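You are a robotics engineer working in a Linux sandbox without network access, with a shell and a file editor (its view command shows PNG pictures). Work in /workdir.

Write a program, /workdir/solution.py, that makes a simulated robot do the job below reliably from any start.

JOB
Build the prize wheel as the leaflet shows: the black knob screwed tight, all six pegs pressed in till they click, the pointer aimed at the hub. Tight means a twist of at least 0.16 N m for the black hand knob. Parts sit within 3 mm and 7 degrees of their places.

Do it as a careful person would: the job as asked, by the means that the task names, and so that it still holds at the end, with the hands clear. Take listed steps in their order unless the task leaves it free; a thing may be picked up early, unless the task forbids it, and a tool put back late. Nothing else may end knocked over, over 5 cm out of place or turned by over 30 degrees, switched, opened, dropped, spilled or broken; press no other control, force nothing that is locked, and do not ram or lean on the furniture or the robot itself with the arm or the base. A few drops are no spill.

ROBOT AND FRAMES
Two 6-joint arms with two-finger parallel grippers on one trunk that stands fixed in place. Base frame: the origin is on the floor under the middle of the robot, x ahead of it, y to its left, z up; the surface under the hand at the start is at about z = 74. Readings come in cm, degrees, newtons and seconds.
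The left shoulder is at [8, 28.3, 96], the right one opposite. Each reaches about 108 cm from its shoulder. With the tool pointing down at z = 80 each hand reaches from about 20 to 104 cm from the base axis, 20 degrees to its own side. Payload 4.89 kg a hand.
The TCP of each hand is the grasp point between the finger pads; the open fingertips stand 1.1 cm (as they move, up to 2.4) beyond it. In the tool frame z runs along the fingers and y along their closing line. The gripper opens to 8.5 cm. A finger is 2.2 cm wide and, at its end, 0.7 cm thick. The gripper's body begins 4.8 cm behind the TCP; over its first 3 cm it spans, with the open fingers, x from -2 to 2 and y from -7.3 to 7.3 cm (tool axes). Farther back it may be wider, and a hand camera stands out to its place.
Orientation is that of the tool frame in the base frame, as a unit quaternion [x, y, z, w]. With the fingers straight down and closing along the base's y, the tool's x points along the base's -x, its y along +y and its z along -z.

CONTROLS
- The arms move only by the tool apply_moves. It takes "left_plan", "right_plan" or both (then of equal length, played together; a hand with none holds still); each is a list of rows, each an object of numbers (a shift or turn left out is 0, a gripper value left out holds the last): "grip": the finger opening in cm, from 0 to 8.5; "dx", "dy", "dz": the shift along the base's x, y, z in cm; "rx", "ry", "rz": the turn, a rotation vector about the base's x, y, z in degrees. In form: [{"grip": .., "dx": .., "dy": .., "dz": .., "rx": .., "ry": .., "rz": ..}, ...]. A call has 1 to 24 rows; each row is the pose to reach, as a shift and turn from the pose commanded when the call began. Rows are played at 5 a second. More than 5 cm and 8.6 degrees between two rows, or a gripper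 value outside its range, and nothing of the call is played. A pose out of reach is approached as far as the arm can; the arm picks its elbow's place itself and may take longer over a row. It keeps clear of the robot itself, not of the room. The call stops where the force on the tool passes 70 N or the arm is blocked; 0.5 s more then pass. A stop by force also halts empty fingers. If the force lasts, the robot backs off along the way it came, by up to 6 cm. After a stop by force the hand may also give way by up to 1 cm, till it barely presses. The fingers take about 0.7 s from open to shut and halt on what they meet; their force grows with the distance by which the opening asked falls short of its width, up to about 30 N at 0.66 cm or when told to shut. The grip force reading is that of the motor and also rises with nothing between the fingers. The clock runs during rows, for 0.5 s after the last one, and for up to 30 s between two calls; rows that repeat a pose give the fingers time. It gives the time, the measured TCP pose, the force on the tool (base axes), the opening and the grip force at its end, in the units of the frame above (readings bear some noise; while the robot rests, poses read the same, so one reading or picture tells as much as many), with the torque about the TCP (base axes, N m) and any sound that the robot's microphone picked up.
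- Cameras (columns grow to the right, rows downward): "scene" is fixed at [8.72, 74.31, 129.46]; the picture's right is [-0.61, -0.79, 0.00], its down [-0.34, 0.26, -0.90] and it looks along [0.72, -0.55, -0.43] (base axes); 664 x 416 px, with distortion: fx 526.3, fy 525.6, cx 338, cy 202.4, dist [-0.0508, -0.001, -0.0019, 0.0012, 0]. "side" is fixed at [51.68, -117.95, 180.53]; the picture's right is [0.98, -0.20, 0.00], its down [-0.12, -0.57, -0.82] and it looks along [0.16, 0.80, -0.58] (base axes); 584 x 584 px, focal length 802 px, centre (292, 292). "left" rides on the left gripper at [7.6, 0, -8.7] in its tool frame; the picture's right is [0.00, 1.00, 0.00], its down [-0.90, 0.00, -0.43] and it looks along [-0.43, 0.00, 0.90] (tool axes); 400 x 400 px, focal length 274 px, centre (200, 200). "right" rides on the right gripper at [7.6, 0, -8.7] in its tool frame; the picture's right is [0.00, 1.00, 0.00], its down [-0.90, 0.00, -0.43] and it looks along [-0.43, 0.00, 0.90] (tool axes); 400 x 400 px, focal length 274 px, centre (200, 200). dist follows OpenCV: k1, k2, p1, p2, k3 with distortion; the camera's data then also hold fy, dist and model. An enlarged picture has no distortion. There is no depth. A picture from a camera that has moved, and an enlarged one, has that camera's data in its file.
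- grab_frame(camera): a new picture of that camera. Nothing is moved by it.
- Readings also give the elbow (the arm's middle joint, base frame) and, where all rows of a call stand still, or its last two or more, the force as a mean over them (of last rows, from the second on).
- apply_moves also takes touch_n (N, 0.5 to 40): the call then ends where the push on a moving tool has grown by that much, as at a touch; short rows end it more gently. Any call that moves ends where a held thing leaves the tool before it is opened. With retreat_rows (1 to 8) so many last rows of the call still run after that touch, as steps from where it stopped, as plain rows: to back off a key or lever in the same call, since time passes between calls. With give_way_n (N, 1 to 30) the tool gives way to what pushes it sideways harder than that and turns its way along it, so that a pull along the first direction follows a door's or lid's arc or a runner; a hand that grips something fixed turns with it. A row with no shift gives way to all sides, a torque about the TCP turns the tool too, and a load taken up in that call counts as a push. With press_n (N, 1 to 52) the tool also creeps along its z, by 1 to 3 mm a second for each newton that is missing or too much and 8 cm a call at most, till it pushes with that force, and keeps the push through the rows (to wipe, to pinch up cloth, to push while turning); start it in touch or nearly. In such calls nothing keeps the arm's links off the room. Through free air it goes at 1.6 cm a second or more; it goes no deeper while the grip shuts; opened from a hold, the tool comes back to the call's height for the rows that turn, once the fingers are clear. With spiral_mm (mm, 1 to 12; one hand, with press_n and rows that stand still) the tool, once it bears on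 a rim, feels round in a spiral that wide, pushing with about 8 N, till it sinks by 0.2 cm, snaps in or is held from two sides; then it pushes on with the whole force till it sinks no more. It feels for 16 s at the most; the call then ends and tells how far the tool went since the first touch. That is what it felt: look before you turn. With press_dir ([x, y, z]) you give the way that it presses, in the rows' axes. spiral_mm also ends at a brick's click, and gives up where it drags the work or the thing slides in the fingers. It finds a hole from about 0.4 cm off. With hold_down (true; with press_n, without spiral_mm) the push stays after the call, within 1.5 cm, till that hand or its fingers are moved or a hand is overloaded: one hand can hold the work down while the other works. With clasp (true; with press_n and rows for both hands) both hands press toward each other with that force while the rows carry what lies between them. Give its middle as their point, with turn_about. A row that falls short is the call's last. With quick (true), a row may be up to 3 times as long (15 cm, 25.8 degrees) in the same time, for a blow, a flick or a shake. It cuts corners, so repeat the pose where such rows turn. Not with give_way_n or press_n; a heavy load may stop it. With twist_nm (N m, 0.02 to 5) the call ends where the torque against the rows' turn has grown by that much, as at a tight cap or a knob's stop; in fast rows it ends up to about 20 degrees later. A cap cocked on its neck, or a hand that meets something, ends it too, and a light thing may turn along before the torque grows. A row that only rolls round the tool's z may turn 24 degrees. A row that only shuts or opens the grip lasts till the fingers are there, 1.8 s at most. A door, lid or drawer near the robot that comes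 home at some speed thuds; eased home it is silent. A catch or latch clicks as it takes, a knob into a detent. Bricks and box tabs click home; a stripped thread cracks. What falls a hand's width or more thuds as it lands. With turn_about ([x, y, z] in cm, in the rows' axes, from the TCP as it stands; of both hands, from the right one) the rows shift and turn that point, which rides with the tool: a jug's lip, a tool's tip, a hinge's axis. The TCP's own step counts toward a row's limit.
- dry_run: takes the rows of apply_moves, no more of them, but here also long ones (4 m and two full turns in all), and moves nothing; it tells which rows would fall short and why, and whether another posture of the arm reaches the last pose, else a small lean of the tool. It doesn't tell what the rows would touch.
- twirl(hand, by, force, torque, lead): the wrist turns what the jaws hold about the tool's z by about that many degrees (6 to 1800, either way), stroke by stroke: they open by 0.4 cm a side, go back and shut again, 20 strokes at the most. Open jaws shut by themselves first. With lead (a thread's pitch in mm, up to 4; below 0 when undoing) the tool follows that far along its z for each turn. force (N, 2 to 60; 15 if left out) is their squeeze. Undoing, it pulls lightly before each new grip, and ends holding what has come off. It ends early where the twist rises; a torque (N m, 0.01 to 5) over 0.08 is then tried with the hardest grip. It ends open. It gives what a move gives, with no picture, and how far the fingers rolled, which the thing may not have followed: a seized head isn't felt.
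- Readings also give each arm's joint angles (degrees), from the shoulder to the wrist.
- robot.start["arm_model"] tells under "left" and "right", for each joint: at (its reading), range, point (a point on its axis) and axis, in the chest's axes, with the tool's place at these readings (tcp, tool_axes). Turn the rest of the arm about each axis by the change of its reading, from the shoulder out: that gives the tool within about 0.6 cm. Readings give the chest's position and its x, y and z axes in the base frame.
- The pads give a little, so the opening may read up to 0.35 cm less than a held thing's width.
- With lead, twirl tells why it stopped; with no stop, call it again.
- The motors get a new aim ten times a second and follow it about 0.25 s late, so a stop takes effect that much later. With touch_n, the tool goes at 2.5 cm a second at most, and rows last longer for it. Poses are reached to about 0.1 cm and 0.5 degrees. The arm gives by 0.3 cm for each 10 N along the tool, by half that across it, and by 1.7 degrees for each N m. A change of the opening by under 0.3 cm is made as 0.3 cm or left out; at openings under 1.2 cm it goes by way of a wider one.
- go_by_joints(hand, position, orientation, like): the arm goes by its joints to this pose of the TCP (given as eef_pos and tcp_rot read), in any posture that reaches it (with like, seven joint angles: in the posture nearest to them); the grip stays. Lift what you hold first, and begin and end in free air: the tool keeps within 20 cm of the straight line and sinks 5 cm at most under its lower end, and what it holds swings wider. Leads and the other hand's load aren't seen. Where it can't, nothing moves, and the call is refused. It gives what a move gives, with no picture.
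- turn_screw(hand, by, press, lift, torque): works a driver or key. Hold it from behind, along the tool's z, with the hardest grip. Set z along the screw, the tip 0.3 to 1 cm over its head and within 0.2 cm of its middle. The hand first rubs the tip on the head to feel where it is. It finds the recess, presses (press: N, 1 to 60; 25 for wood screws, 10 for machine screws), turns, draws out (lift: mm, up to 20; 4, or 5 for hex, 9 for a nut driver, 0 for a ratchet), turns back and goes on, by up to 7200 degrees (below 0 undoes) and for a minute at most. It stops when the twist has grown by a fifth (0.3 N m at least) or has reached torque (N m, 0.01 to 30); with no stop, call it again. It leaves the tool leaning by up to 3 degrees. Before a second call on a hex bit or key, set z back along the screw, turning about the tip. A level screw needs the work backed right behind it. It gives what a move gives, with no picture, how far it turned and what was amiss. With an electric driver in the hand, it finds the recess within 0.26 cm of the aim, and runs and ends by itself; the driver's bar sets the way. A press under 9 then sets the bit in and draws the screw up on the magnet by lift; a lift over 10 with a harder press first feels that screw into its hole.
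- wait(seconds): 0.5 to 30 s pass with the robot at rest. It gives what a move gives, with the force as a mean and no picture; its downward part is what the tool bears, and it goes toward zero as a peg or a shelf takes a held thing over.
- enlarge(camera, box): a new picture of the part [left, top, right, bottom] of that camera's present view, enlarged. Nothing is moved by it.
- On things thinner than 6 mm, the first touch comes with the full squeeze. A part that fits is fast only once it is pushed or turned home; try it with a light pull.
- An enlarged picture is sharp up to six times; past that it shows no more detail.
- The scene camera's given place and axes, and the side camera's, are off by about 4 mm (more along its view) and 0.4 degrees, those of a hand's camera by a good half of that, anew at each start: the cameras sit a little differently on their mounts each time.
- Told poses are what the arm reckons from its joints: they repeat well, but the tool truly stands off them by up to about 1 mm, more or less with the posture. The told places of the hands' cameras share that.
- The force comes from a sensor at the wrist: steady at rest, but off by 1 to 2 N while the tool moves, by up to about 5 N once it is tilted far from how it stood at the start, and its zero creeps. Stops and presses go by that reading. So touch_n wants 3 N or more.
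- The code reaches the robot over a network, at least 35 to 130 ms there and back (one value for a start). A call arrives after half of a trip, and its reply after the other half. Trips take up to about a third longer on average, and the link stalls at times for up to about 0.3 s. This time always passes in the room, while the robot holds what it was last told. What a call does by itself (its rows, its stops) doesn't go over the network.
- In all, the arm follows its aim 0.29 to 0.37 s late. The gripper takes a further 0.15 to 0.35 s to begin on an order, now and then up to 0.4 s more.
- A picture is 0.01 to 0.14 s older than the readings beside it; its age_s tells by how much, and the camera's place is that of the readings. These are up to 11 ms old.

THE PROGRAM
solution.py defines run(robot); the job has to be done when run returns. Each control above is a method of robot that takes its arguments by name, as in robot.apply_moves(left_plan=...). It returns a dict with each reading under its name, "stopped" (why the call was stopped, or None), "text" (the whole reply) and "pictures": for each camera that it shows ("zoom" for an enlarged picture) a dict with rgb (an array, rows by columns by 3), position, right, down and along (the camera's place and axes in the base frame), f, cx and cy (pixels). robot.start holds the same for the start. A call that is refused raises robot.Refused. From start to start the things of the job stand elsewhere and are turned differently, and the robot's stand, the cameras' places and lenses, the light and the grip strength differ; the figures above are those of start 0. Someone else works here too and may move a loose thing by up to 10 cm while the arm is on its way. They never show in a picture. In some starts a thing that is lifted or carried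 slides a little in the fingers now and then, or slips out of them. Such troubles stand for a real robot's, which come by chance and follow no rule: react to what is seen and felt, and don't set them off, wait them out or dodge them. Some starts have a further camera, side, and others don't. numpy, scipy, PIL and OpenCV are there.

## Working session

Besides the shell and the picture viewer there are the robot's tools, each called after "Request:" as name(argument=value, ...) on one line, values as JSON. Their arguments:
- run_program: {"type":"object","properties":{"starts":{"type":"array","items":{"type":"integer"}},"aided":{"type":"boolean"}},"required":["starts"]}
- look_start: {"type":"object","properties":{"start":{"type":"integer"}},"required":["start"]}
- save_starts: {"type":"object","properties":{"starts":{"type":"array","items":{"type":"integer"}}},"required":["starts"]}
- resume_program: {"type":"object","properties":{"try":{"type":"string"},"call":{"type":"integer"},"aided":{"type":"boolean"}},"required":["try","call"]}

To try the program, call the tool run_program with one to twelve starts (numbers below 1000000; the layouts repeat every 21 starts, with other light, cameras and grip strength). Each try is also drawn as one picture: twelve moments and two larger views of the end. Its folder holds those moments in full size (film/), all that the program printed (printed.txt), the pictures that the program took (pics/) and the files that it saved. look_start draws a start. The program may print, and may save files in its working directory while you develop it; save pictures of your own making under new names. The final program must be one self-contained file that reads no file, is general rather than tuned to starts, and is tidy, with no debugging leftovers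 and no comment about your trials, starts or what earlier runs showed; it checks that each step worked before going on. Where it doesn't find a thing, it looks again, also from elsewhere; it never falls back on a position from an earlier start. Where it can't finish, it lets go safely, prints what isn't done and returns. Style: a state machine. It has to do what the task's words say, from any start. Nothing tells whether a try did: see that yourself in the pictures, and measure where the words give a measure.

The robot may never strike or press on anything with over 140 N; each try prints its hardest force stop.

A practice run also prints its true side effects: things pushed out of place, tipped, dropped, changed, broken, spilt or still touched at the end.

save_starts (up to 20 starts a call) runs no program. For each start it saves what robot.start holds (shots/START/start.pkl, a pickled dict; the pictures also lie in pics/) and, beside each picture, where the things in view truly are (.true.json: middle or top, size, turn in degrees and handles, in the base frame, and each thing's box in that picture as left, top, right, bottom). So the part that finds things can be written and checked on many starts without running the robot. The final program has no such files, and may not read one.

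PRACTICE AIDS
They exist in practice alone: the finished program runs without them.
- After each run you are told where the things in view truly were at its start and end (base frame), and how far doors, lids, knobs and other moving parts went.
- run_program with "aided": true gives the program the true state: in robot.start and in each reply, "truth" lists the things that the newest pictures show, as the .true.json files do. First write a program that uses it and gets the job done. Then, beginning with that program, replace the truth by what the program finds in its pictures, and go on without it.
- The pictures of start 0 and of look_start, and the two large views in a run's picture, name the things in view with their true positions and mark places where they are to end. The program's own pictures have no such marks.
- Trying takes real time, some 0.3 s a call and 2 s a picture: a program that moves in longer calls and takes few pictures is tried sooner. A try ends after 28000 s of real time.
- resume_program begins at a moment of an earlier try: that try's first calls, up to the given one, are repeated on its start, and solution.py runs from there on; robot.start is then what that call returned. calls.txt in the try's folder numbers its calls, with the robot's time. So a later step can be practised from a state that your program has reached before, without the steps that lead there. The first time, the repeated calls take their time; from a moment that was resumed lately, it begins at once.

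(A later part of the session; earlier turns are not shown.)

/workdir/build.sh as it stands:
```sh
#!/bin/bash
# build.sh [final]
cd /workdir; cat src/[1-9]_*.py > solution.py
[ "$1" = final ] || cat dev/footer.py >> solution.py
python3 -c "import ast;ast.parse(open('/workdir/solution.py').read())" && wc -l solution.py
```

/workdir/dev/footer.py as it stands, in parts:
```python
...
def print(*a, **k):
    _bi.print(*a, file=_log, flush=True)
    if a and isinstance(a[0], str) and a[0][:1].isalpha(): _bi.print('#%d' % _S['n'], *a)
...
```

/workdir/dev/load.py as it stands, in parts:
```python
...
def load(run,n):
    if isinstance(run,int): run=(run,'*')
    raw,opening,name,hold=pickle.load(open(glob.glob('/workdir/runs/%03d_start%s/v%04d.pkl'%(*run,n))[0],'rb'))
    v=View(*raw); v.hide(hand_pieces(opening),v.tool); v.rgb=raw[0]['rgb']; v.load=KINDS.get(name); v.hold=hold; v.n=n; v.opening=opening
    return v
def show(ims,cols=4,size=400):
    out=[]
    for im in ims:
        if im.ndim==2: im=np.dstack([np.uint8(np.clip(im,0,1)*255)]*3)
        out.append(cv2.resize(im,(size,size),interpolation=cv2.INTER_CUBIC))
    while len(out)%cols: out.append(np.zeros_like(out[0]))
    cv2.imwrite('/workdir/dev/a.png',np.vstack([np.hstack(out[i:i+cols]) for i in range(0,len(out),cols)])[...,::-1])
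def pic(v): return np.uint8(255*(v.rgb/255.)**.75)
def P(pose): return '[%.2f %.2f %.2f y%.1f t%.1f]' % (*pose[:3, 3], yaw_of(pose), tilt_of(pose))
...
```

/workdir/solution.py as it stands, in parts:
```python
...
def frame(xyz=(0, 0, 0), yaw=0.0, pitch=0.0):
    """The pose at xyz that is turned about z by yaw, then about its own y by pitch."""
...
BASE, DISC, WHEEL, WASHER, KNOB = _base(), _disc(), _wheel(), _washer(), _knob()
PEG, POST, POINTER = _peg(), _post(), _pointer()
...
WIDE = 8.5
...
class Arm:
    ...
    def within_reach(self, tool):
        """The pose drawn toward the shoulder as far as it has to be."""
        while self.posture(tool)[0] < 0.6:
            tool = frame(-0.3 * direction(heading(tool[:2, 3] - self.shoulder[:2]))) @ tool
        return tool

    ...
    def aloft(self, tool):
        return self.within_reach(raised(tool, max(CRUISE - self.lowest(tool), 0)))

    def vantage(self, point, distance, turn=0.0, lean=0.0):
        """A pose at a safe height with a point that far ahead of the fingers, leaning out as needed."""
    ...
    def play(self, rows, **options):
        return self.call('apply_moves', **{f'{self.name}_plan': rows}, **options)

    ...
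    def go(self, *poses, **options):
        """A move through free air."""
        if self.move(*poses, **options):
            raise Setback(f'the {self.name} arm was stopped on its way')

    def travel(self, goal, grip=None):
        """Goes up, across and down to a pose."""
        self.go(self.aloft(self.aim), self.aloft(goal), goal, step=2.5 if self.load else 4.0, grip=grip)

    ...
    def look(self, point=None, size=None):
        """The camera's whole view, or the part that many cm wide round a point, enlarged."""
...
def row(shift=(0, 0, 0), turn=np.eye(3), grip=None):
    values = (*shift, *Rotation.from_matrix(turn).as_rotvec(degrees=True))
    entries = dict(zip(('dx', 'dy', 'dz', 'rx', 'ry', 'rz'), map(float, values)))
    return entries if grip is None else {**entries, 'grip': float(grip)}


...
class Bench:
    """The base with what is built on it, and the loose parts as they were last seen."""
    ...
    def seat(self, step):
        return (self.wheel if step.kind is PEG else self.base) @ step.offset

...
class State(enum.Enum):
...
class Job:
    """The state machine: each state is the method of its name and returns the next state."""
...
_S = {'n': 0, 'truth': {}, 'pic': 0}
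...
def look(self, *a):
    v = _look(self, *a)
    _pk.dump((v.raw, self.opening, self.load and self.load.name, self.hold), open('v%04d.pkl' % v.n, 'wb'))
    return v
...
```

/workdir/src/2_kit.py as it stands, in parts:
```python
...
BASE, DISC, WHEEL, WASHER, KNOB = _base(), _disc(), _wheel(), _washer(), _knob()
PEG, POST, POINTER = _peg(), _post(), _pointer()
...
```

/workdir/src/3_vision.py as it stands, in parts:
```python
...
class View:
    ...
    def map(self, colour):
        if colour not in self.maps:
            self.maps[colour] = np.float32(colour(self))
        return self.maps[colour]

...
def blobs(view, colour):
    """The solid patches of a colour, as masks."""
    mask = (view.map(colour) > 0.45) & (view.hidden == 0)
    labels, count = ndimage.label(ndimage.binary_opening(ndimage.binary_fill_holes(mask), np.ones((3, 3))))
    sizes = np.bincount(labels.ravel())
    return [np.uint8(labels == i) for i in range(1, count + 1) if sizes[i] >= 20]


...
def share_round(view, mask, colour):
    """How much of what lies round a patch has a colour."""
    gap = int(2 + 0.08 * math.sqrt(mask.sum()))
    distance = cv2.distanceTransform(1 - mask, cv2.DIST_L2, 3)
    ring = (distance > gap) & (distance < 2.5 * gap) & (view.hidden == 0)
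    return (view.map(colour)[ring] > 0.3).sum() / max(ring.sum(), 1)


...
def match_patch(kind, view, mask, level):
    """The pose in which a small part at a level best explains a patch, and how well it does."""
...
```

```bash
cd /workdir && awk '/#19[5-9] /{f=1} f' runs/017_start2/log.txt | cut -c1-300
```

```text
   #195 t397 l  [71.06 -12.48 8.20 y-45.0 l5.0] F[-0.1  0.5  0.7] T[-0.07, 0.0, 0.03] o2.44  
      fit v196 white q0.98 [ 0.03  0.01 -0.   -0.   -0.   -0.  ]
        -> [71.16 -12.56 1.55 y-0.0 t0.0]
   #197 t399 l  [71.06 -12.48 6.71 y-45.0 l5.2] F[0.1 0.3 0.5] T[-0.04, 0.02, 0.0] o2.44  
   #198 t401 l {'touch_n': 8} [71.04 -12.46 4.39 y-45.0 l5.2] F[0.4 0.4 0.5] T[-0.04, 0.06, 0.01] o2.44  
   #199 t402 l  [71.04 -12.46 4.39 y-45.0 l5.2] F[0.3 0.3 0.7] T[-0.02, 0.05, 0.01] o1.24  
      fit v200 white q0.57 [-0.12  0.17  1.1   0.  ]
      HOLD v200 peg true offset [-0.07  0.01 -0.09] yaw -90.0 tilt 0 
   #201 t404 l  [71.06 -12.44 6.11 y-45.0 l5.2] F[ 0.   0.5 -0.2] T[-0.08, -0.01, -0.02] o1.24  
== aim peg  cpu 10
   #202 t406 l  [71.04 -12.44 13.21 y-45.0 l5.2] F[ 0.   0.4 -0.1] T[-0.05, 0.02, -0.02] o0.00 STOP stopped in row 4 (left hand): the held thing left the tool; the commanded pose is now the measured one 
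aim: the left arm was stopped on its way
== recover peg  cpu 10
   #203 t407 l {'touch_n': 7} [71.09 -12.47 14.13 y-45.0 l5.0] F[-0.1  0.5 -0.5] T[-0.07, -0.02, 0.0] o0.00  
   #204 t408 l  [71.05 -12.47 23.00 y-31.0 l-0.1] F[0.2 0.6 0. ] T[-0.08, 0.02, -0.01] o8.48  
   #206 t411 l  [85.72 15.84 22.05 y-9.1 l0.0] F[-0.2  0.4  0. ] T[-0.07, -0.04, 0.0] o8.48  
      fit v207 painted q0.98 [-0.02  0.03  0.   -0.   -0.   -0.  ]
        -> [88.25 16.00 2.80 y-176.8 t0.0]
      fit v207 off_cloth q1.00 [-0.03  0.03 -0.    0.    0.   -0.  ]
        -> [88.23 16.00 -0.00 y-176.1 t0.0]
      fit v207 off_cloth q1.00 [-0.03  0.03 -0.    0.    0.   -0.14]
        -> [88.23 16.00 -0.00 y-176.1 t0.0]
== choose peg  cpu 11
== find peg  cpu 11
   #208 t415 l  [70.64 -3.10 13.89 y-30.3 l2.3] F[0.4 1.  0.4] T[-0.14, 0.06, -0.01] o2.48  
      fit v209 white q1.00 [-0.01  0.01 -0.   -0.   -0.    0.  ]
        -> [71.14 -3.38 1.55 y0.0 t0.0]
== pick peg  cpu 12
   #210 t417 l  [71.03 -3.34 8.22 y-30.2 l4.9] F[0.  0.4 0.3] T[-0.04, -0.01, 0.01] o2.48  
      fit v211 white q0.99 [ 0.02  0.01 -0.   -0.   -0.    0.  ]
        -> [71.19 -3.35 1.55 y0.0 t0.0]
   #212 t419 l  [71.08 -3.27 6.74 y-30.2 l4.9] F[0.2 0.4 1. ] T[-0.07, 0.04, 0.02] o2.48  
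   #213 t420 l {'touch_n': 8} [71.05 -3.27 4.39 y-30.2 l4.9] F[0.  0.2 0.4] T[-0.03, -0.02, 0.01] o2.48  
   #214 t422 l  [71.05 -3.27 4.39 y-30.2 l4.9] F[0.1 0.4 0.6] T[-0.05, 0.01, 0.0] o1.28  
      fit v215 white q0.16 [-0.21  0.25  4.02  0.  ]
      HOLD v215 peg true offset [-0.04 -0.03 -0.1 ] yaw -90.0 tilt 0 
   #216 t424 l  [71.04 -3.27 6.12 y-30.2 l4.9] F[ 0.2  0.5 -0.5] T[-0.07, 0.01, -0.01] o1.28  
== aim peg  cpu 13
   #217 t429 l  [95.48 16.43 10.63 y-11.9 l5.0] F[-0.1  0.5  0.3] T[-0.07, -0.01, -0.01] o1.28  
      fit v219 white q0.39 [ 1.21 -2.1   1.75  0.  ]
      HOLD v219 peg true offset [-0.07  0.02 -0.15] yaw -49.0 tilt 0 
      fit v218 dark q1.00 [ 0.02  0.09  0.   -0.   -0.   -0.  ]
        -> [95.66 16.50 3.80 y-176.8 t0.0]
== insert peg  cpu 13
   #220 t431 l {'touch_n': 8} [95.48 16.52 8.00 y-11.9 l5.0] F[0.  0.2 0.4] T[-0.01, 0.0, -0.01] o1.28  
   #221 t433 l {'touch_n': 5} [95.49 16.51 7.04 y-11.9 l5.0] F[-0.2  0.   1.8] T[-0.01, -0.02, 0.01] o1.28 STOP stopped in row 7 (left hand): touch 
      gap 0.40
== click peg  cpu 13
   #222 t435 l {'press_n': 12} [95.49 16.44 6.68 y-12.0 l5.2] F[-1.9  0.6 11.2] T[-0.07, 0.03, -0.01] o1.28  
      gap 0.04
   #223 t438 l {'press_n': 17} [95.53 16.45 6.19 y-12.1 l5.4] F[-1.2 -0.4 16.7] T[-0.07, 0.02, 0.02] o1.28  ['heard: snap']
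   #224 t440 l  [95.55 16.46 6.26 y-12.0 l5.4] F[0.  0.2 0.3] T[-0.03, 0.01, 0.02] o1.92  
   #225 t441 l  [95.47 16.51 7.70 y-11.9 l4.9] F[-0.2  0.5  0.1] T[-0.07, -0.03, -0.02] o1.92  
== check peg  cpu 13
   #226 t443 l  [85.70 15.87 21.94 y-8.7 l-0.4] F[-0.1  0.8  0.2] T[-0.11, -0.01, 0.0] o1.92  
      fit v227 painted q0.99 [-0.   -0.03  0.   -0.   -0.    0.  ]
        -> [88.25 15.97 2.80 y-176.7 t0.0]
      fit v227 off_cloth q1.00 [ 0.05 -0.03 -0.    0.    0.   -0.01]
        -> [88.28 15.97 -0.00 y-176.1 t0.0]
      fit v227 off_cloth q1.00 [ 0.05 -0.03 -0.    0.    0.   -0.14]
        -> [88.28 15.97 -0.00 y-176.1 t0.0]
== choose peg  cpu 13
== find peg  cpu 13
   #228 t447 l  [70.69 -7.67 13.83 y-30.0 l2.1] F[-0.1  0.6  0.2] T[-0.09, 0.0, 0.0] o2.52  
      fit v229 white q1.00 [-0.01  0.01 -0.   -0.   -0.    0.  ]
        -> [71.15 -7.97 1.55 y0.0 t0.0]
== pick peg  cpu 15
   #230 t449 l  [71.04 -7.84 8.17 y-29.9 l4.8] F[0.3 0.1 0.7] T[0.0, 0.03, 0.0] o2.52  
      fit v231 white q0.98 [ 0.01  0.02 -0.   -0.   -0.    0.  ]
        -> [71.14 -7.94 1.55 y0.0 t0.0]
   #232 t451 l  [70.95 -7.79 6.69 y-29.9 l4.6] F[-0.3  0.1  0.8] T[0.0, -0.03, 0.0] o2.52  
   #233 t452 l {'touch_n': 8} [71.01 -7.84 4.37 y-29.9 l4.6] F[0.3 0.2 0.3] T[-0.03, 0.04, 0.02] o2.52  
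   #234 t454 l  [71.01 -7.83 4.37 y-29.9 l4.6] F[0.  0.5 0.5] T[-0.08, 0.0, 0.0] o1.28  
      fit v235 white q0.21 [ 0.06 -0.02 19.32  0.  ]
      HOLD v235 peg true offset [-0.09 -0.05 -0.09] yaw -90.0 tilt 1 
   #236 t456 l  [70.99 -7.82 6.08 y-29.9 l4.8] F[ 0.   0.3 -0.7] T[-0.04, -0.01, -0.01] o1.28  
== aim peg  cpu 15
   #237 t460 l  [92.16 9.88 10.60 y-11.6 l4.6] F[0.2 0.2 0.3] T[-0.03, 0.03, 0.01] o1.28  
      fit v239 white q0.50 [ 0.95 -1.67  0.37 -0.  ]
      HOLD v239 peg true offset [-0.09 -0.04 -0.06] yaw -72.0 tilt 0 
      fit v238 dark q1.00 [ 0.04  0.06  0.   -0.   -0.   -0.  ]
        -> [92.34 9.84 3.80 y-176.8 t0.0]
== insert peg  cpu 15
   #240 t463 l {'touch_n': 8} [92.11 9.89 8.01 y-11.6 l4.6] F[0.3 0.3 0.2] T[-0.04, 0.05, 0.01] o1.28  
   #241 t464 l {'touch_n': 5} [92.20 9.92 7.31 y-11.6 l4.6] F[-0.7  1.   4.5] T[-0.01, 0.06, 0.0] o0.00 STOP stopped in row 6 (left hand): touch 
      gap 0.69
   #242 t467 l {'press_n': 6} [92.20 9.93 7.30 y-11.7 l4.7] F[0.  1.  6.7] T[-0.02, 0.04, 0.01] o0.00  
      gap 0.68
   #243 t469 l {'press_n': 10} [92.22 9.95 7.28 y-11.7 l4.7] F[-0.5  1.5  9.6] T[0.0, 0.07, -0.01] o0.00  
      gap 0.66
   #244 t471 l {'press_n': 10} [92.21 9.94 7.27 y-11.7 l4.7] F[-0.7  1.4  9.7] T[0.0, 0.08, 0.0] o0.00  
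      gap 0.65
   #245 t474 l {'press_n': 14} [92.20 9.94 7.26 y-11.7 l4.8] F[-0.8  2.1 14.7] T[-0.01, 0.09, -0.01] o0.00  
      gap 0.64
   #246 t476 l {'press_n': 14} [92.22 9.95 7.26 y-11.7 l4.7] F[-1.1  2.  14.8] T[0.0, 0.13, -0.01] o0.00  
      gap 0.64
insert: the peg does not go home
== recover peg  cpu 15
   #247 t477 l {'touch_n': 7} [92.19 9.91 8.70 y-11.6 l4.4] F[-0.3  0.5 -0.2] T[-0.07, -0.04, -0.03] o0.00 STOP stopped in row 5 (left hand): the held thing left the tool; the commanded pose is now the measured one 
   #248 t479 l  [92.20 9.91 8.71 y-11.6 l4.4] F[-0.1  0.4 -0.4] T[-0.06, -0.02, -0.03] o1.88  
   #249 t480 l  [92.21 9.92 11.21 y-11.6 l4.4] F[ 0.1  0.3 -0.3] T[-0.03, -0.01, -0.02] o1.88  
   #250 t482 l  [90.24 10.30 22.95 y-12.1 l5.0] F[ 0.5  0.5 -0.4] T[-0.05, 0.06, -0.03] o8.52  
   #252 t484 l  [85.72 15.80 22.06 y-8.9 l0.2] F[ 0.  -0.2  0.5] T[0.04, 0.0, 0.0] o8.52  
      fit v253 painted q0.93 [ 0.02  0.07  0.   -0.   -0.    0.  ]
        -> [88.27 16.04 2.80 y-176.7 t0.0]
      fit v253 off_cloth q1.00 [-0.01  0.04 -0.   -0.    0.   -0.04]
        -> [88.27 16.01 -0.00 y-176.2 t0.0]
      fit v253 off_cloth q1.00 [-0.01  0.04 -0.   -0.    0.   -0.18]
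        -> [88.27 16.01 -0.00 y-176.2 t0.0]
== choose peg  cpu 16
== find peg  cpu 16
   #254 t487 l  [75.35 -7.72 13.90 y-29.9 l2.6] F[0.4 0.5 0. ] T[-0.06, 0.06, 0.0] o2.48  
      fit v255 white q1.00 [-0.02  0.02 -0.   -0.   -0.    0.  ]
        -> [75.72 -7.96 1.55 y0.0 t0.0]
== pick peg  cpu 17
   #256 t489 l  [75.59 -7.87 8.19 y-29.9 l5.0] F[-0.1  0.2  0.5] T[-0.03, -0.01, 0.01] o2.48  
```

```bash
cd /workdir && cat > dev/t13.py <<'E'
exec(open('/workdir/dev/load.py').read())
show([pic(load((17,2),n)) for n in (196,200,205,238,239,251,253,255)],4,400)
E
python3 dev/t13.py; cat shots/*/pics/000_scene.true.json 2>/dev/null | head -0; ls shots | head -30; python3 - <<'E'
import json,glob
f=sorted(glob.glob('/workdir/shots/2/pics/*scene*.true.json'))[0]
t=json.load(open(f))
for x in (t['things'] if isinstance(t,dict) else t): print({k:v for k,v in x.items() if k!='box'})
E
```

```text
0
1
10
11
12
13
14
15
16
17
18
19
2
3
4
5
6
7
8
9
{'name': 'walnut wheel base', 'centre': [86.5, 15.8, 77.6], 'size': [23.8, 20.0, 7.2], 'yaw': -176.0, 'tilt': 0, 'foot_top_z': [74.0, 81.2]}
{'name': 'white bearing disc', 'centre': [73.4, 36.7, 74.4], 'size': [5.2, 5.2, 0.8], 'yaw': 16.0, 'tilt': 0, 'foot_top_z': [74.0, 74.8]}
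{'name': 'rainbow wheel', 'centre': [88.1, 45.7, 75.4], 'size': [17.6, 17.6, 2.8], 'yaw': 171.0, 'tilt': 0, 'foot_top_z': [74.0, 76.8]}
{'name': 'thick brass washer', 'centre': [88.5, -11.5, 76.3], 'size': [2.8, 2.8, 0.5], 'yaw': -90.0, 'tilt': 0, 'foot_top_z': [76.1, 76.6]}
{'name': 'square pointer post', 'centre': [88.5, -1.3, 77.3], 'size': [2.0, 2.0, 5.2], 'yaw': -90.0, 'tilt': 0, 'foot_top_z': [74.7, 79.9]}
{'name': 'red pointer', 'centre': [88.5, -5.6, 76.6], 'size': [5.1, 2.8, 1.0], 'yaw': -4.0, 'tilt': 0, 'foot_top_z': [76.1, 77.1]}
{'name': 'white wheel peg', 'centre': [71.2, -3.4, 76.2], 'size': [1.3, 1.3, 3.1], 'yaw': -90.0, 'tilt': 0, 'foot_top_z': [74.7, 77.8]}
{'name': 'white wheel peg', 'centre': [75.8, -3.4, 76.2], 'size': [1.3, 1.3, 3.1], 'yaw': -90.0, 'tilt': 0, 'foot_top_z': [74.7, 77.8]}
{'name': 'white wheel peg', 'centre': [71.2, -8.0, 76.2], 'size': [1.3, 1.3, 3.1], 'yaw': -90.0, 'tilt': 0, 'foot_top_z': [74.7, 77.8]}
{'name': 'white wheel peg', 'centre': [75.8, -8.0, 76.2], 'size': [1.3, 1.3, 3.1], 'yaw': -90.0, 'tilt': 0, 'foot_top_z': [74.7, 77.8]}
{'name': 'white wheel peg', 'centre': [71.2, -12.6, 76.2], 'size': [1.3, 1.3, 3.1], 'yaw': -90.0, 'tilt': 0, 'foot_top_z': [74.7, 77.8]}
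{'name': 'white wheel peg', 'centre': [75.8, -12.6, 76.2], 'size': [1.3, 1.3, 3.1], 'yaw': -90.0, 'tilt': 0, 'foot_top_z': [74.7, 77.8]}
{'name': 'black hand knob', 'centre': [68.3, 15.3, 75.3], 'size': [3.5, 3.5, 2.6], 'yaw': -150.0, 'tilt': 0, 'foot_top_z': [74.0, 76.6]}
```

View /workdir/dev/a.png

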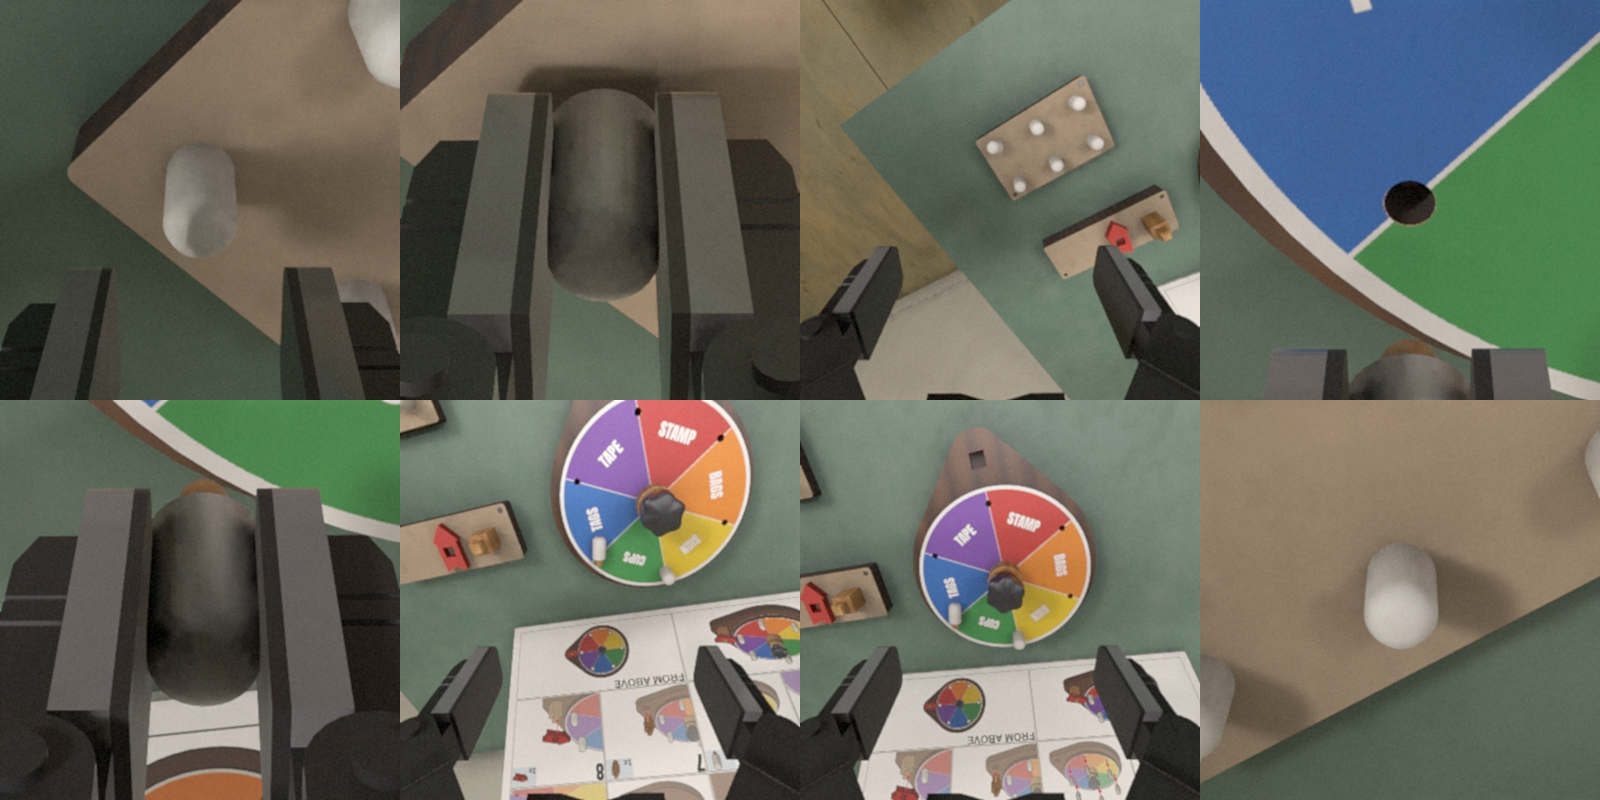

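```bash
cd /workdir && cat > dev/holds.py <<'E'
import sys,re,glob,numpy as np
for f in sorted(glob.glob('/workdir/runs/'+sys.argv[1]+'/log.txt')):
    st='';first=None;out=[]
    for l in open(f):
        if l.startswith('=='): st=l.split()[1]
        m=re.match(r'\s+HOLD v(\d+) (\w+) true offset \[(.*)\] yaw (\S+) tilt (\S+)',l)
        if m:
            d=np.array(m[3].split(),float)
            if st=='pick': first=d
            elif first is not None and (np.abs(d-first).max()>float(sys.argv[2]) or float(m[5])>1): out.append('v%s %s %s t%s'%(m[1],m[2],np.round(d-first,2),m[5]))
    print(f.split('/')[-2],out)
E
python3 dev/holds.py '01*' 0.13; grep -h -B6 -A3 'left the tool' runs/013_start4/log.txt | cut -c1-220 | head -30
```

```text
013_start0 []
013_start1 ['v119 washer [-0.02 -0.12  0.22] t3']
013_start2 ['v73 disc [ 0.06 -0.08 -0.03] t2']
013_start3 []
013_start4 []
013_start5 []
014_start0 []
016_start0 []
017_start1 []
017_start2 []
017_start3 []
017_start4 []
017_start5 []
017_start6 []
017_start8 []
017_start9 ['v74 wheel [ 0.2   0.02 -0.02] t0']
   #59 t94 l {'touch_n': 8} [60.57 33.43 2.09 y0.1 l0.1] F[0.2 0.4 0.3] T[-0.05, 0.02, 0.01] o6.44  
   #60 t96 l  [60.57 33.43 2.09 y0.1 l0.1] F[0.2 0.3 0.6] T[-0.04, 0.01, 0.01] o5.15  
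      fit v61 white q1.00 [-0.02  0.06  0.08 -0.  ]
      HOLD v61 disc true offset [ 0.   -0.04  0.  ] yaw 18.0 tilt 0 
   #62 t98 l  [60.56 33.39 2.90 y0.1 l0.1] F[0.6 0.2 0.2] T[-0.02, 0.06, -0.03] o5.15  
== aim disc  cpu 5
   #63 t100 l  [65.76 28.34 12.77 y-2.5 l0.1] F[-0.1 -0.1  1.2] T[-0.01, -0.04, -0.01] o1.65 STOP stopped in row 8 (left hand): the held thing left the tool; the commanded pose is now the measured one ['heard: thud']
aim: the left arm was stopped on its way
== recover disc  cpu 5
   #64 t101 l  [65.77 28.32 12.76 y-2.5 l0.1] F[-0.4  0.2  1.1] T[-0.05, -0.07, -0.01] o0.00  
```

```bash
cd /workdir && grep -B7 -A1 'not where it was\|no hand' runs/017_start6/log.txt runs/017_start8/log.txt -h | cut -c1-170; grep -A22 '== survey' runs/017_start3/log.txt | cut -c1-100; grep -A22 '== survey' runs/017_start6/log.txt | cut -c1-100
```

```text
   #23 t39 r  [75.65 -18.74 11.67 y-56.2 l0.1] F[-0.8 -0.9  0. ] T[0.12, -0.12, -0.01] o8.53  
   #25 t42 r  [70.63 -18.41 8.71 y8.9 l0.2] F[-0.2 -0.1  0.1] T[0.02, -0.02, 0.0] o8.53  
      fit v16 white q0.95 [ 0.12  0.08 -0.07  0.1   0.01  0.24 -0.18 -0.04 -0.01]
   #27 t46 r  [44.00 -45.99 25.98 y-26.6 l0.3] F[-0.2  0.   0.5] T[0.02, -0.01, -0.01] o8.53  
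   #28 t48 l  [63.48 52.38 16.00 y23.5 l-0.1] F[-0.9 -1.2  0.1] T[0.17, -0.14, 0.0] o8.53  
      fit v29 brass q0.26 [ 0.28 -0.04 -0.   -0.    0.   -0.  ]
        -> [63.98 52.10 -0.00 y-0.0 t0.0]
calibrate: the washer is not where it was
== recover   cpu 3
--
    peg [70.78 -27.62 1.55 y0.0 t0.0] 0.87
    pointer [83.54 -21.45 2.05 y0.0 t0.0] 0.86
    post [83.43 -15.97 2.05 y20.0 t0.0] 0.73
    disc [99.56 72.78 0.00 y0.0 t0.0] 0.58
    peg [81.60 34.82 1.55 y0.0 t0.0] 0.66
== calibrate   cpu 4
   #40 t69 l  [81.55 34.81 17.58 y4.7 l0.1] F[ 0.5 -0.1 -0.3] T[0.01, 0.07, -0.01] o8.53  
calibrate: the peg is not where it was
== recover   cpu 4
--
== find knob  cpu 10
   #135 t215 r  [44.01 -45.98 25.95 y-26.6 l0.1] F[0.1 0.  0.2] T[0.01, 0.03, 0.01] o3.41  
   #136 t219 l  [64.46 -11.47 12.83 y-50.1 l-0.0] F[0.7 0.2 0.4] T[-0.03, 0.1, 0.01] o4.63  
      fit v137 black q1.00 [ 0.02 -0.01  0.   -0.   -0.    0.3 ]
        -> [64.57 -11.53 0.00 y10.3 t0.0]
== pick knob  cpu 10
   #138 t221 l  [64.57 -11.50 6.84 y-49.9 l-0.0] F[ 0.2 -0.4  0.7] T[0.07, 0.02, 0.01] o4.63  
pick: the knob is not where it was
== recover knob  cpu 10
--
      fit v336 off_cloth q1.00 [-0.03  0.07  0.   -0.    0.   -0.14]
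        -> [89.09 23.17 0.00 y-82.9 t0.0]
      fit v336 off_cloth q1.00 [-0.03  0.07  0.   -0.    0.    5.09]
        -> [89.09 23.17 0.00 y-82.9 t0.0]
== choose post  cpu 144
== find pointer  cpu 144
   #337 t618 l  [77.05 23.16 23.99 y-4.4 l0.0] F[-0.1  0.2  0.1] T[-0.05, 0.0, -0.01] o2.60  
find: no hand can take the pointer where it is
== recover pointer  cpu 144
--
== find pointer  cpu 146
   #369 t674 r  [43.98 -45.91 26.02 y-26.6 l0.0] F[-1.   0.1  0.1] T[-0.02, -0.16, 0.0] o2.79  
   #370 t678 l  [74.84 6.61 13.45 y0.3 l-0.2] F[0.3 0.3 0.6] T[-0.05, 0.05, 0.0] o3.37  
      fit v371 scarlet q0.99 [-0.02 -0.01 -0.   -0.    0.   -0.33]
        -> [74.74 6.66 -0.00 y-0.3 t0.0]
== pick pointer  cpu 146
   #372 t680 l  [75.20 6.62 5.34 y-0.2 l-0.1] F[0.2 0.5 0.7] T[-0.07, 0.04, 0.0] o3.37  
pick: the pointer is not where it was
== recover pointer  cpu 147
== survey   cpu 1
   #1 t2 r  [44.00 -45.97 26.00 y-26.3 l0.4] F[ 1.   0.9 -0.4] T[-0.1, 0.13, 0.01] o8.51  
   #2 t4 l  [75.02 36.04 22.98 y6.0 l0.1] F[-0.1 -0.3  0. ] T[0.04, -0.02, 0.0] o8.51  
   #4 t7 l  [43.99 45.99 25.99 y26.3 l-0.0] F[-0.2  0.1  0.3] T[0.0, -0.04, 0.0] o8.51  
   #5 t11 r  [75.96 -17.93 23.03 y8.4 l0.2] F[0.1 0.  0.6] T[0.0, 0.0, 0.02] o8.51  
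   #7 t14 r  [44.02 -45.97 26.03 y-26.5 l0.2] F[ 0.2  0.8 -0.1] T[-0.1, 0.04, 0.03] o8.51  
   #8 t18 l  [77.95 7.98 23.00 y-15.7 l-0.1] F[0.1 0.2 0. ] T[-0.03, 0.02, 0.0] o8.51  
   #10 t21 l  [87.96 45.08 22.99 y11.4 l0.3] F[-0.1  0.2 -0.2] T[-0.02, -0.03, 0.0] o8.51  
   #12 t24 l  [87.97 14.94 23.00 y-9.5 l0.0] F[ 0.4 -0.3  0.3] T[0.04, 0.07, 0.01] o8.51  
   #14 t29 l  [44.00 45.99 25.99 y26.2 l0.1] F[0.1 0.1 0. ] T[0.0, 0.01, 0.0] o8.51  
   #15 t32 r  [87.94 -14.97 23.00 y9.5 l-0.2] F[ 0.2  0.7 -0.2] T[-0.07, 0.04, 0.03] o8.51  
   #17 t35 r  [61.96 -14.98 23.00 y13.4 l-0.0] F[ 0.8  0.5 -0.1] T[-0.05, 0.12, 0.01] o8.51  
   base [86.62 6.12 0.00 y-92.0 t0.0]
    washer [68.57 52.07 -0.00 y0.0 t0.0] 0.56
    peg [84.47 52.71 1.55 y0.0 t0.0] 0.68
    disc [67.35 12.52 0.00 y0.0 t0.0] 0.73
    wheel [77.79 31.22 0.00 y11.0 t0.0] 0.28
    peg [82.76 27.80 1.55 y0.0 t0.0] 0.55
    washer [88.89 -25.91 2.05 y0.0 t0.0] 0.81
    knob [68.99 1.84 0.00 y10.0 t0.0] 0.72
    peg [71.62 -27.69 1.55 y0.0 t0.0] 0.94
    peg [71.64 -18.44 1.55 y0.0 t0.0] 0.92
    peg [76.31 -18.43 1.55 y0.0 t0.0] 0.91
== survey   cpu 1
   #1 t2 r  [44.00 -45.96 25.97 y-26.5 l0.1] F[0.5 0.2 0.3] T[-0.02, 0.07, 0.0] o8.53  
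   #2 t4 l  [75.02 36.01 22.96 y6.2 l0.1] F[ 0.2 -0.2  0.3] T[0.03, 0.02, -0.01] o8.53  
   #4 t8 l  [43.99 45.97 25.96 y26.3 l0.0] F[ 0.8 -0.9 -0.1] T[0.12, 0.11, 0.01] o8.53  
   #5 t11 r  [75.94 -17.96 22.98 y8.3 l0.0] F[-0.3  0.3  0.6] T[-0.04, -0.05, -0.01] o8.53  
   #7 t14 r  [43.99 -45.95 26.02 y-26.3 l0.2] F[0.  0.6 0.6] T[-0.07, 0.0, -0.01] o8.53  
   #8 t18 l  [77.99 8.03 23.00 y-15.5 l-0.2] F[-0.3  0.1  0.1] T[-0.02, -0.04, 0.0] o8.53  
   #10 t21 l  [88.02 45.04 22.97 y11.6 l-0.1] F[ 0.3 -0.8  0.7] T[0.1, 0.02, 0.01] o8.53  
   base [80.20 9.07 0.00 y-68.0 t0.0]
    wheel [76.02 35.18 0.00 y-100.4 t0.0] 0.58
    washer [63.49 52.36 0.00 y0.0 t0.0] 0.58
    washer [83.52 -26.65 2.05 y0.0 t0.0] 0.84
    knob [64.38 -11.59 0.00 y10.0 t0.0] 0.92
    peg [70.56 -18.46 1.55 y0.0 t0.0] 0.97
    peg [70.56 -27.75 1.55 y0.0 t0.0] 0.94
    peg [70.58 -23.11 1.55 y0.0 t0.0] 0.94
    peg [65.90 -18.45 1.55 y0.0 t0.0] 0.94
    peg [65.90 -23.11 1.55 y0.0 t0.0] 0.91
    peg [65.92 -27.74 1.55 y0.0 t0.0] 0.90
    pointer [83.35 -21.55 2.05 y0.0 t0.0] 0.88
    post [83.47 -16.03 2.05 y20.0 t0.0] 0.75
    disc [99.47 72.82 0.00 y0.0 t0.0] 0.58
    peg [81.63 34.83 1.55 y0.0 t0.0] 0.61
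--
== survey   cpu 3
   #30 t50 l  [75.01 35.97 22.97 y6.2 l-0.1] F[ 1.  -0.4  0.2] T[0.06, 0.14, 0.01] o8.53  
   #32 t53 l  [44.01 45.95 25.99 y26.6 l0.2] F[ 0.2 -0.9 -0.2] T[0.13, 0.01, 0.01] o8.53  
   #33 t56 r  [75.99 -17.99 22.96 y8.3 l0.1] F[-0.9  0.3  0.3] T[-0.05, -0.13, 0.0] o8.53  
   #35 t60 r  [44.01 -46.01 25.98 y-26.7 l0.1] F[-0.4  0.7  0.5] T[-0.07, -0.04, 0.01] o8.53  
   #36 t64 l  [78.01 8.01 22.99 y-15.6 l-0.2] F[0.2 0.2 0.2] T[-0.05, 0.04, 0.0] o8.53  
   #38 t67 l  [88.02 45.01 22.98 y11.4 l-0.1] F[-0.2 -0.5 -0.1] T[0.07, -0.03, 0.01] o8.53  
   base [80.23 9.04 0.00 y-68.0 t0.0]
    wheel [75.91 35.18 0.00 y-100.4 t0.0] 0.58
    washer [63.49 52.34 0.00 y0.0 t0.0] 0.58
    washer [83.69 -26.55 2.05 y0.0 t0.0] 0.83
    knob [64.62 -11.54 0.00 y10.0 t0.0] 0.90
    peg [70.76 -18.38 1.55 y0.0 t0.0] 0.96
    peg [70.77 -22.99 1.55 y0.0 t0.0] 0.96
    peg [66.14 -27.62 1.55 y0.0 t0.0] 0.94
    peg [66.12 -18.36 1.55 y0.0 t0.0] 0.91
    peg [66.13 -23.01 1.55 y0.0 t0.0] 0.91
    peg [70.78 -27.62 1.55 y0.0 t0.0] 0.87
    pointer [83.54 -21.45 2.05 y0.0 t0.0] 0.86
    post [83.43 -15.97 2.05 y20.0 t0.0] 0.73
    disc [99.56 72.78 0.00 y0.0 t0.0] 0.58
    peg [81.60 34.82 1.55 y0.0 t0.0] 0.66
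== calibrate   cpu 4
--
== survey   cpu 4
   #42 t71 l  [74.99 36.02 22.95 y6.2 l0.1] F[ 0.3 -0.2 -0.2] T[0.04, 0.04, -0.01] o8.53  
   #44 t74 l  [43.99 46.02 25.97 y26.2 l0.3] F[ 0.3 -0.7  0.3] T[0.11, 0.05, -0.01] o8.53  
   #45 t77 r  [75.99 -17.99 23.01 y8.6 l0.1] F[-1.2  0.7  0.3] T[-0.11, -0.18, -0.02] o8.53  
   #47 t80 r  [44.05 -45.96 26.00 y-26.2 l0.1] F[0.2 0.1 0. ] T[-0.01, 0.02, 0.0] o8.53  
   #48 t84 l  [77.99 7.98 23.03 y-15.6 l0.0] F[-0.2  0.1  0.2] T[-0.01, -0.02, 0.0] o8.53  
   #50 t88 l  [87.99 45.00 23.02 y11.5 l0.3] F[ 0.2 -0.7  0.8] T[0.09, 0.0, -0.01] o8.53  
   #52 t90 l  [87.98 14.99 22.96 y-9.5 l-0.1] F[0.1 0.2 1. ] T[-0.02, 0.03, 0.01] o8.53  
   #54 t94 l  [44.01 45.93 25.95 y26.6 l-0.1] F[ 0.3 -0.5  0.3] T[0.09, 0.04, 0.01] o8.53  
   #55 t98 r  [87.97 -14.99 22.99 y9.4 l-0.0] F[-1.3  0.3  0.4] T[-0.04, -0.19, 0.01] o8.53  
   #57 t101 r  [62.01 -15.06 22.94 y13.2 l-0.2] F[-0.1 -0.1  0.3] T[0.01, -0.01, 0.0] o8.53  
   base [80.30 9.00 0.00 y-72.0 t0.0]
    wheel [75.96 35.20 0.00 y-100.4 t0.0] 0.58
    washer [63.45 52.29 0.00 y0.0 t0.0] 0.57
    disc [99.59 72.90 0.00 y0.0 t0.0] 0.59
    peg [81.61 34.83 1.55 y0.0 t0.0] 0.63
    peg [80.23 8.48 2.00 y0.0 t0.0] 0.66
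    washer [83.66 -26.56 2.05 y0.0 t0.0] 0.84
    disc [63.07 8.01 0.00 y0.0 t0.0] 0.77
    knob [64.53 -11.52 0.00 y10.0 t0.0] 0.84
    peg [66.22 -27.62 1.55 y0.0 t0.0] 0.95
    peg [66.22 -18.39 1.55 y0.0 t0.0] 0.95
    peg [70.91 -18.38 1.55 y0.0 t0.0] 0.94
```

```bash
cd /workdir && cat > dev/t13.py <<'E'
exec(open('/workdir/dev/load.py').read())
a=load((17,6),139); b=load((17,8),373); c=load((17,8),338); d=load((17,3),91); e=load((17,3),3)
show([pic(a),a.map(dull_black)*(1-a.hidden),pic(b),b.map(scarlet)*(1-b.hidden),pic(c),c.map(cloth),pic(d),pic(e)],4,400)
for v,k in ((a,KNOB),(b,POINTER)):
    for m in blobs(v,k.blob): 
        p,s=match_patch(k,v,m,0); print(P(p),s,m.sum(),share_round(v,m,cloth))
E
python3 dev/t13.py
```

```text
[65.74 -17.81 0.00 y0.0 t0.0] 0.008370535714285714 85 0.0
```

View /workdir/dev/a.png

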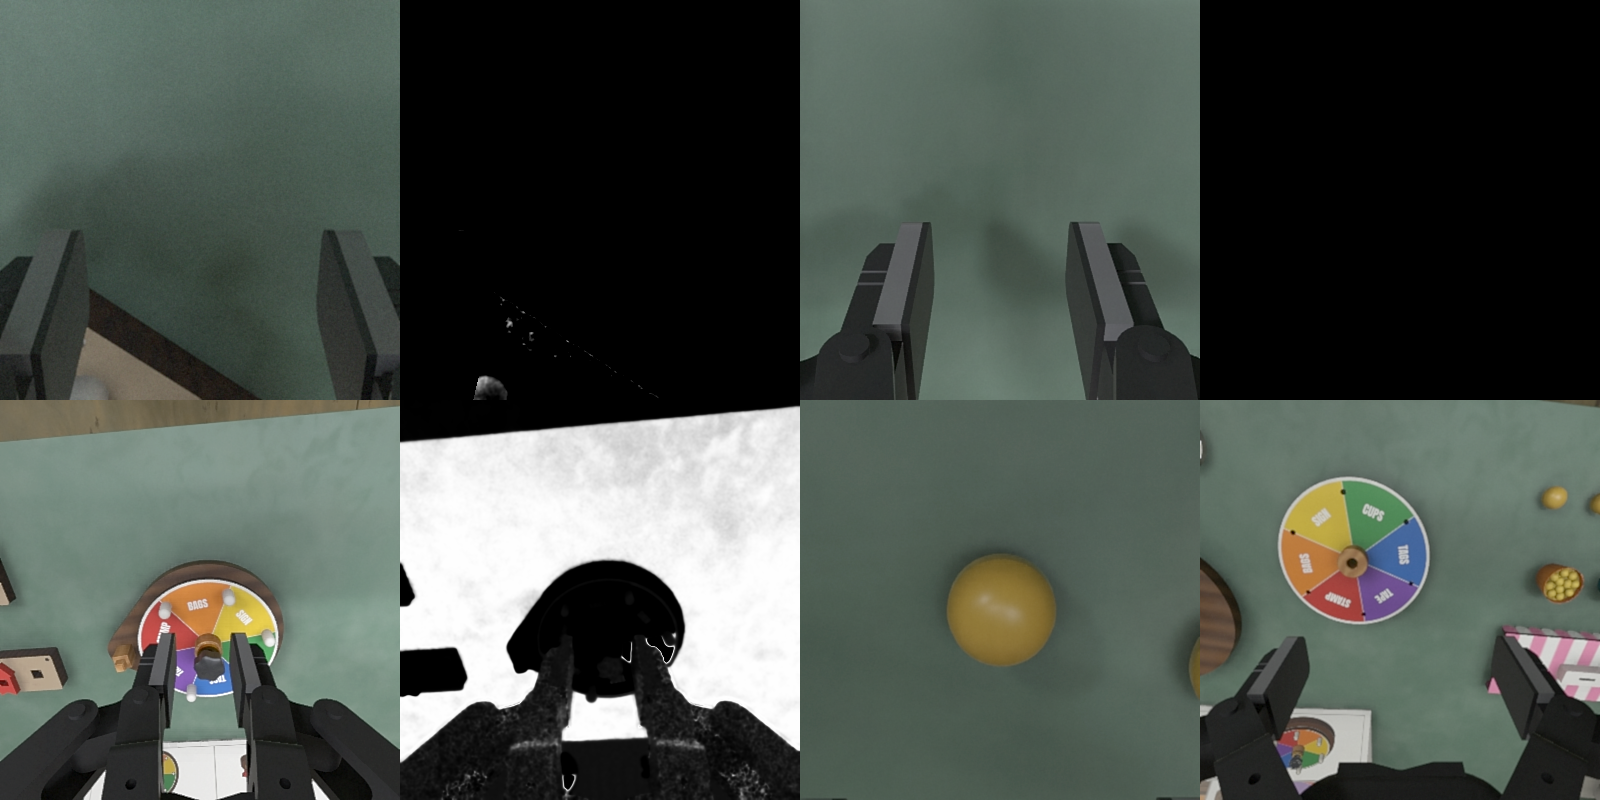

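```bash
cd /workdir && cat > dev/exp_drop.py <<'E'

# ---- experiment: let parts go on their way and photograph where they land
import random as _rnd
def _truth(robot):
    t = robot.last.get('truth'); return t['things'] if isinstance(t, dict) else t
_aim0 = Job.aim
def aim(self):
    arm, kind = self.arm, self.step.kind
    if kind in (DISC, WHEEL): return _aim0(self)
    return _drop(self)
def _drop(self):
    arm, kind = self.arm, self.step.kind
    arm.go(arm.aloft(arm.aim))
    a, b = arm.aim[:3, 3], self.bench.seat(self.step)[:3, 3]
    f = _rnd.uniform(0.1, 1.0)
    goal = arm.within_reach(frame((*((b - a) * f)[:2], 0)) @ arm.aim)
    d = (b - a) * (1, 1, 0); d /= norm(d)
    n = max(int(norm(goal[:3, 3] - a) / 2.5), 1)
    path = [frame((goal[:3, 3] - a) * i / n) @ arm.aim for i in range(1, n + 1)][-19:]
    path += [arm.within_reach(frame(d * 2.5 * i) @ goal) for i in (1, 2)]
    now = arm.aim
    rows = [row(t[:3, 3] - now[:3, 3], np.eye(3), kind.width + 2 if i >= len(path) - 3 else None) for i, t in enumerate(path)]
    arm.aim = path[-1]; arm.play(rows); arm.load = None
    arm.travel(arm.vantage(goal[:3, 3] * (1, 1, 0), 23), grip=WIDE)
    v = arm.look()
    tr = [t for t in _truth(arm.robot) if kind.name in t['name'] and (kind is POST or 'post' not in t['name'])]
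    tr = [t for t in tr if not any(norm(np.array(t['centre'])[:2] - o) < .3 for o in _S.setdefault('old', []))]
    if tr:
        t = min(tr, key=lambda t: norm(np.array(t['centre'])[:2] - goal[:2, 3]) - .1 * t['tilt'])
        c = np.array(t['centre']) - (0, 0, 74); _S['old'].append(c[:2]); ns = [v.n]
        for turn in (-25, 25):
            arm.travel(arm.vantage(c, 12, turn)); ns.append(arm.look(c, 10).n)
        print('DROPPED', kind.name, 'at', goal[:2, 3], 'lies', c, 'yaw', t['yaw'], 'tilt', t['tilt'], 'views', ns)
    else: print('DROPPED', kind.name, 'at', goal[:2, 3], 'unseen', v.n)
    self.bench.todo.remove(self.step)
    return State.CHOOSE
Job.aim = aim
Job.set_down = _drop
_sight = Bench.sightings
Bench.sightings = lambda self, kind: [p for p in _sight(self, kind) if p.score > .7 or kind in (WHEEL, DISC)]
E
./build.sh && cat dev/exp_drop.py >> solution.py
```

```text
1447 solution.py
```

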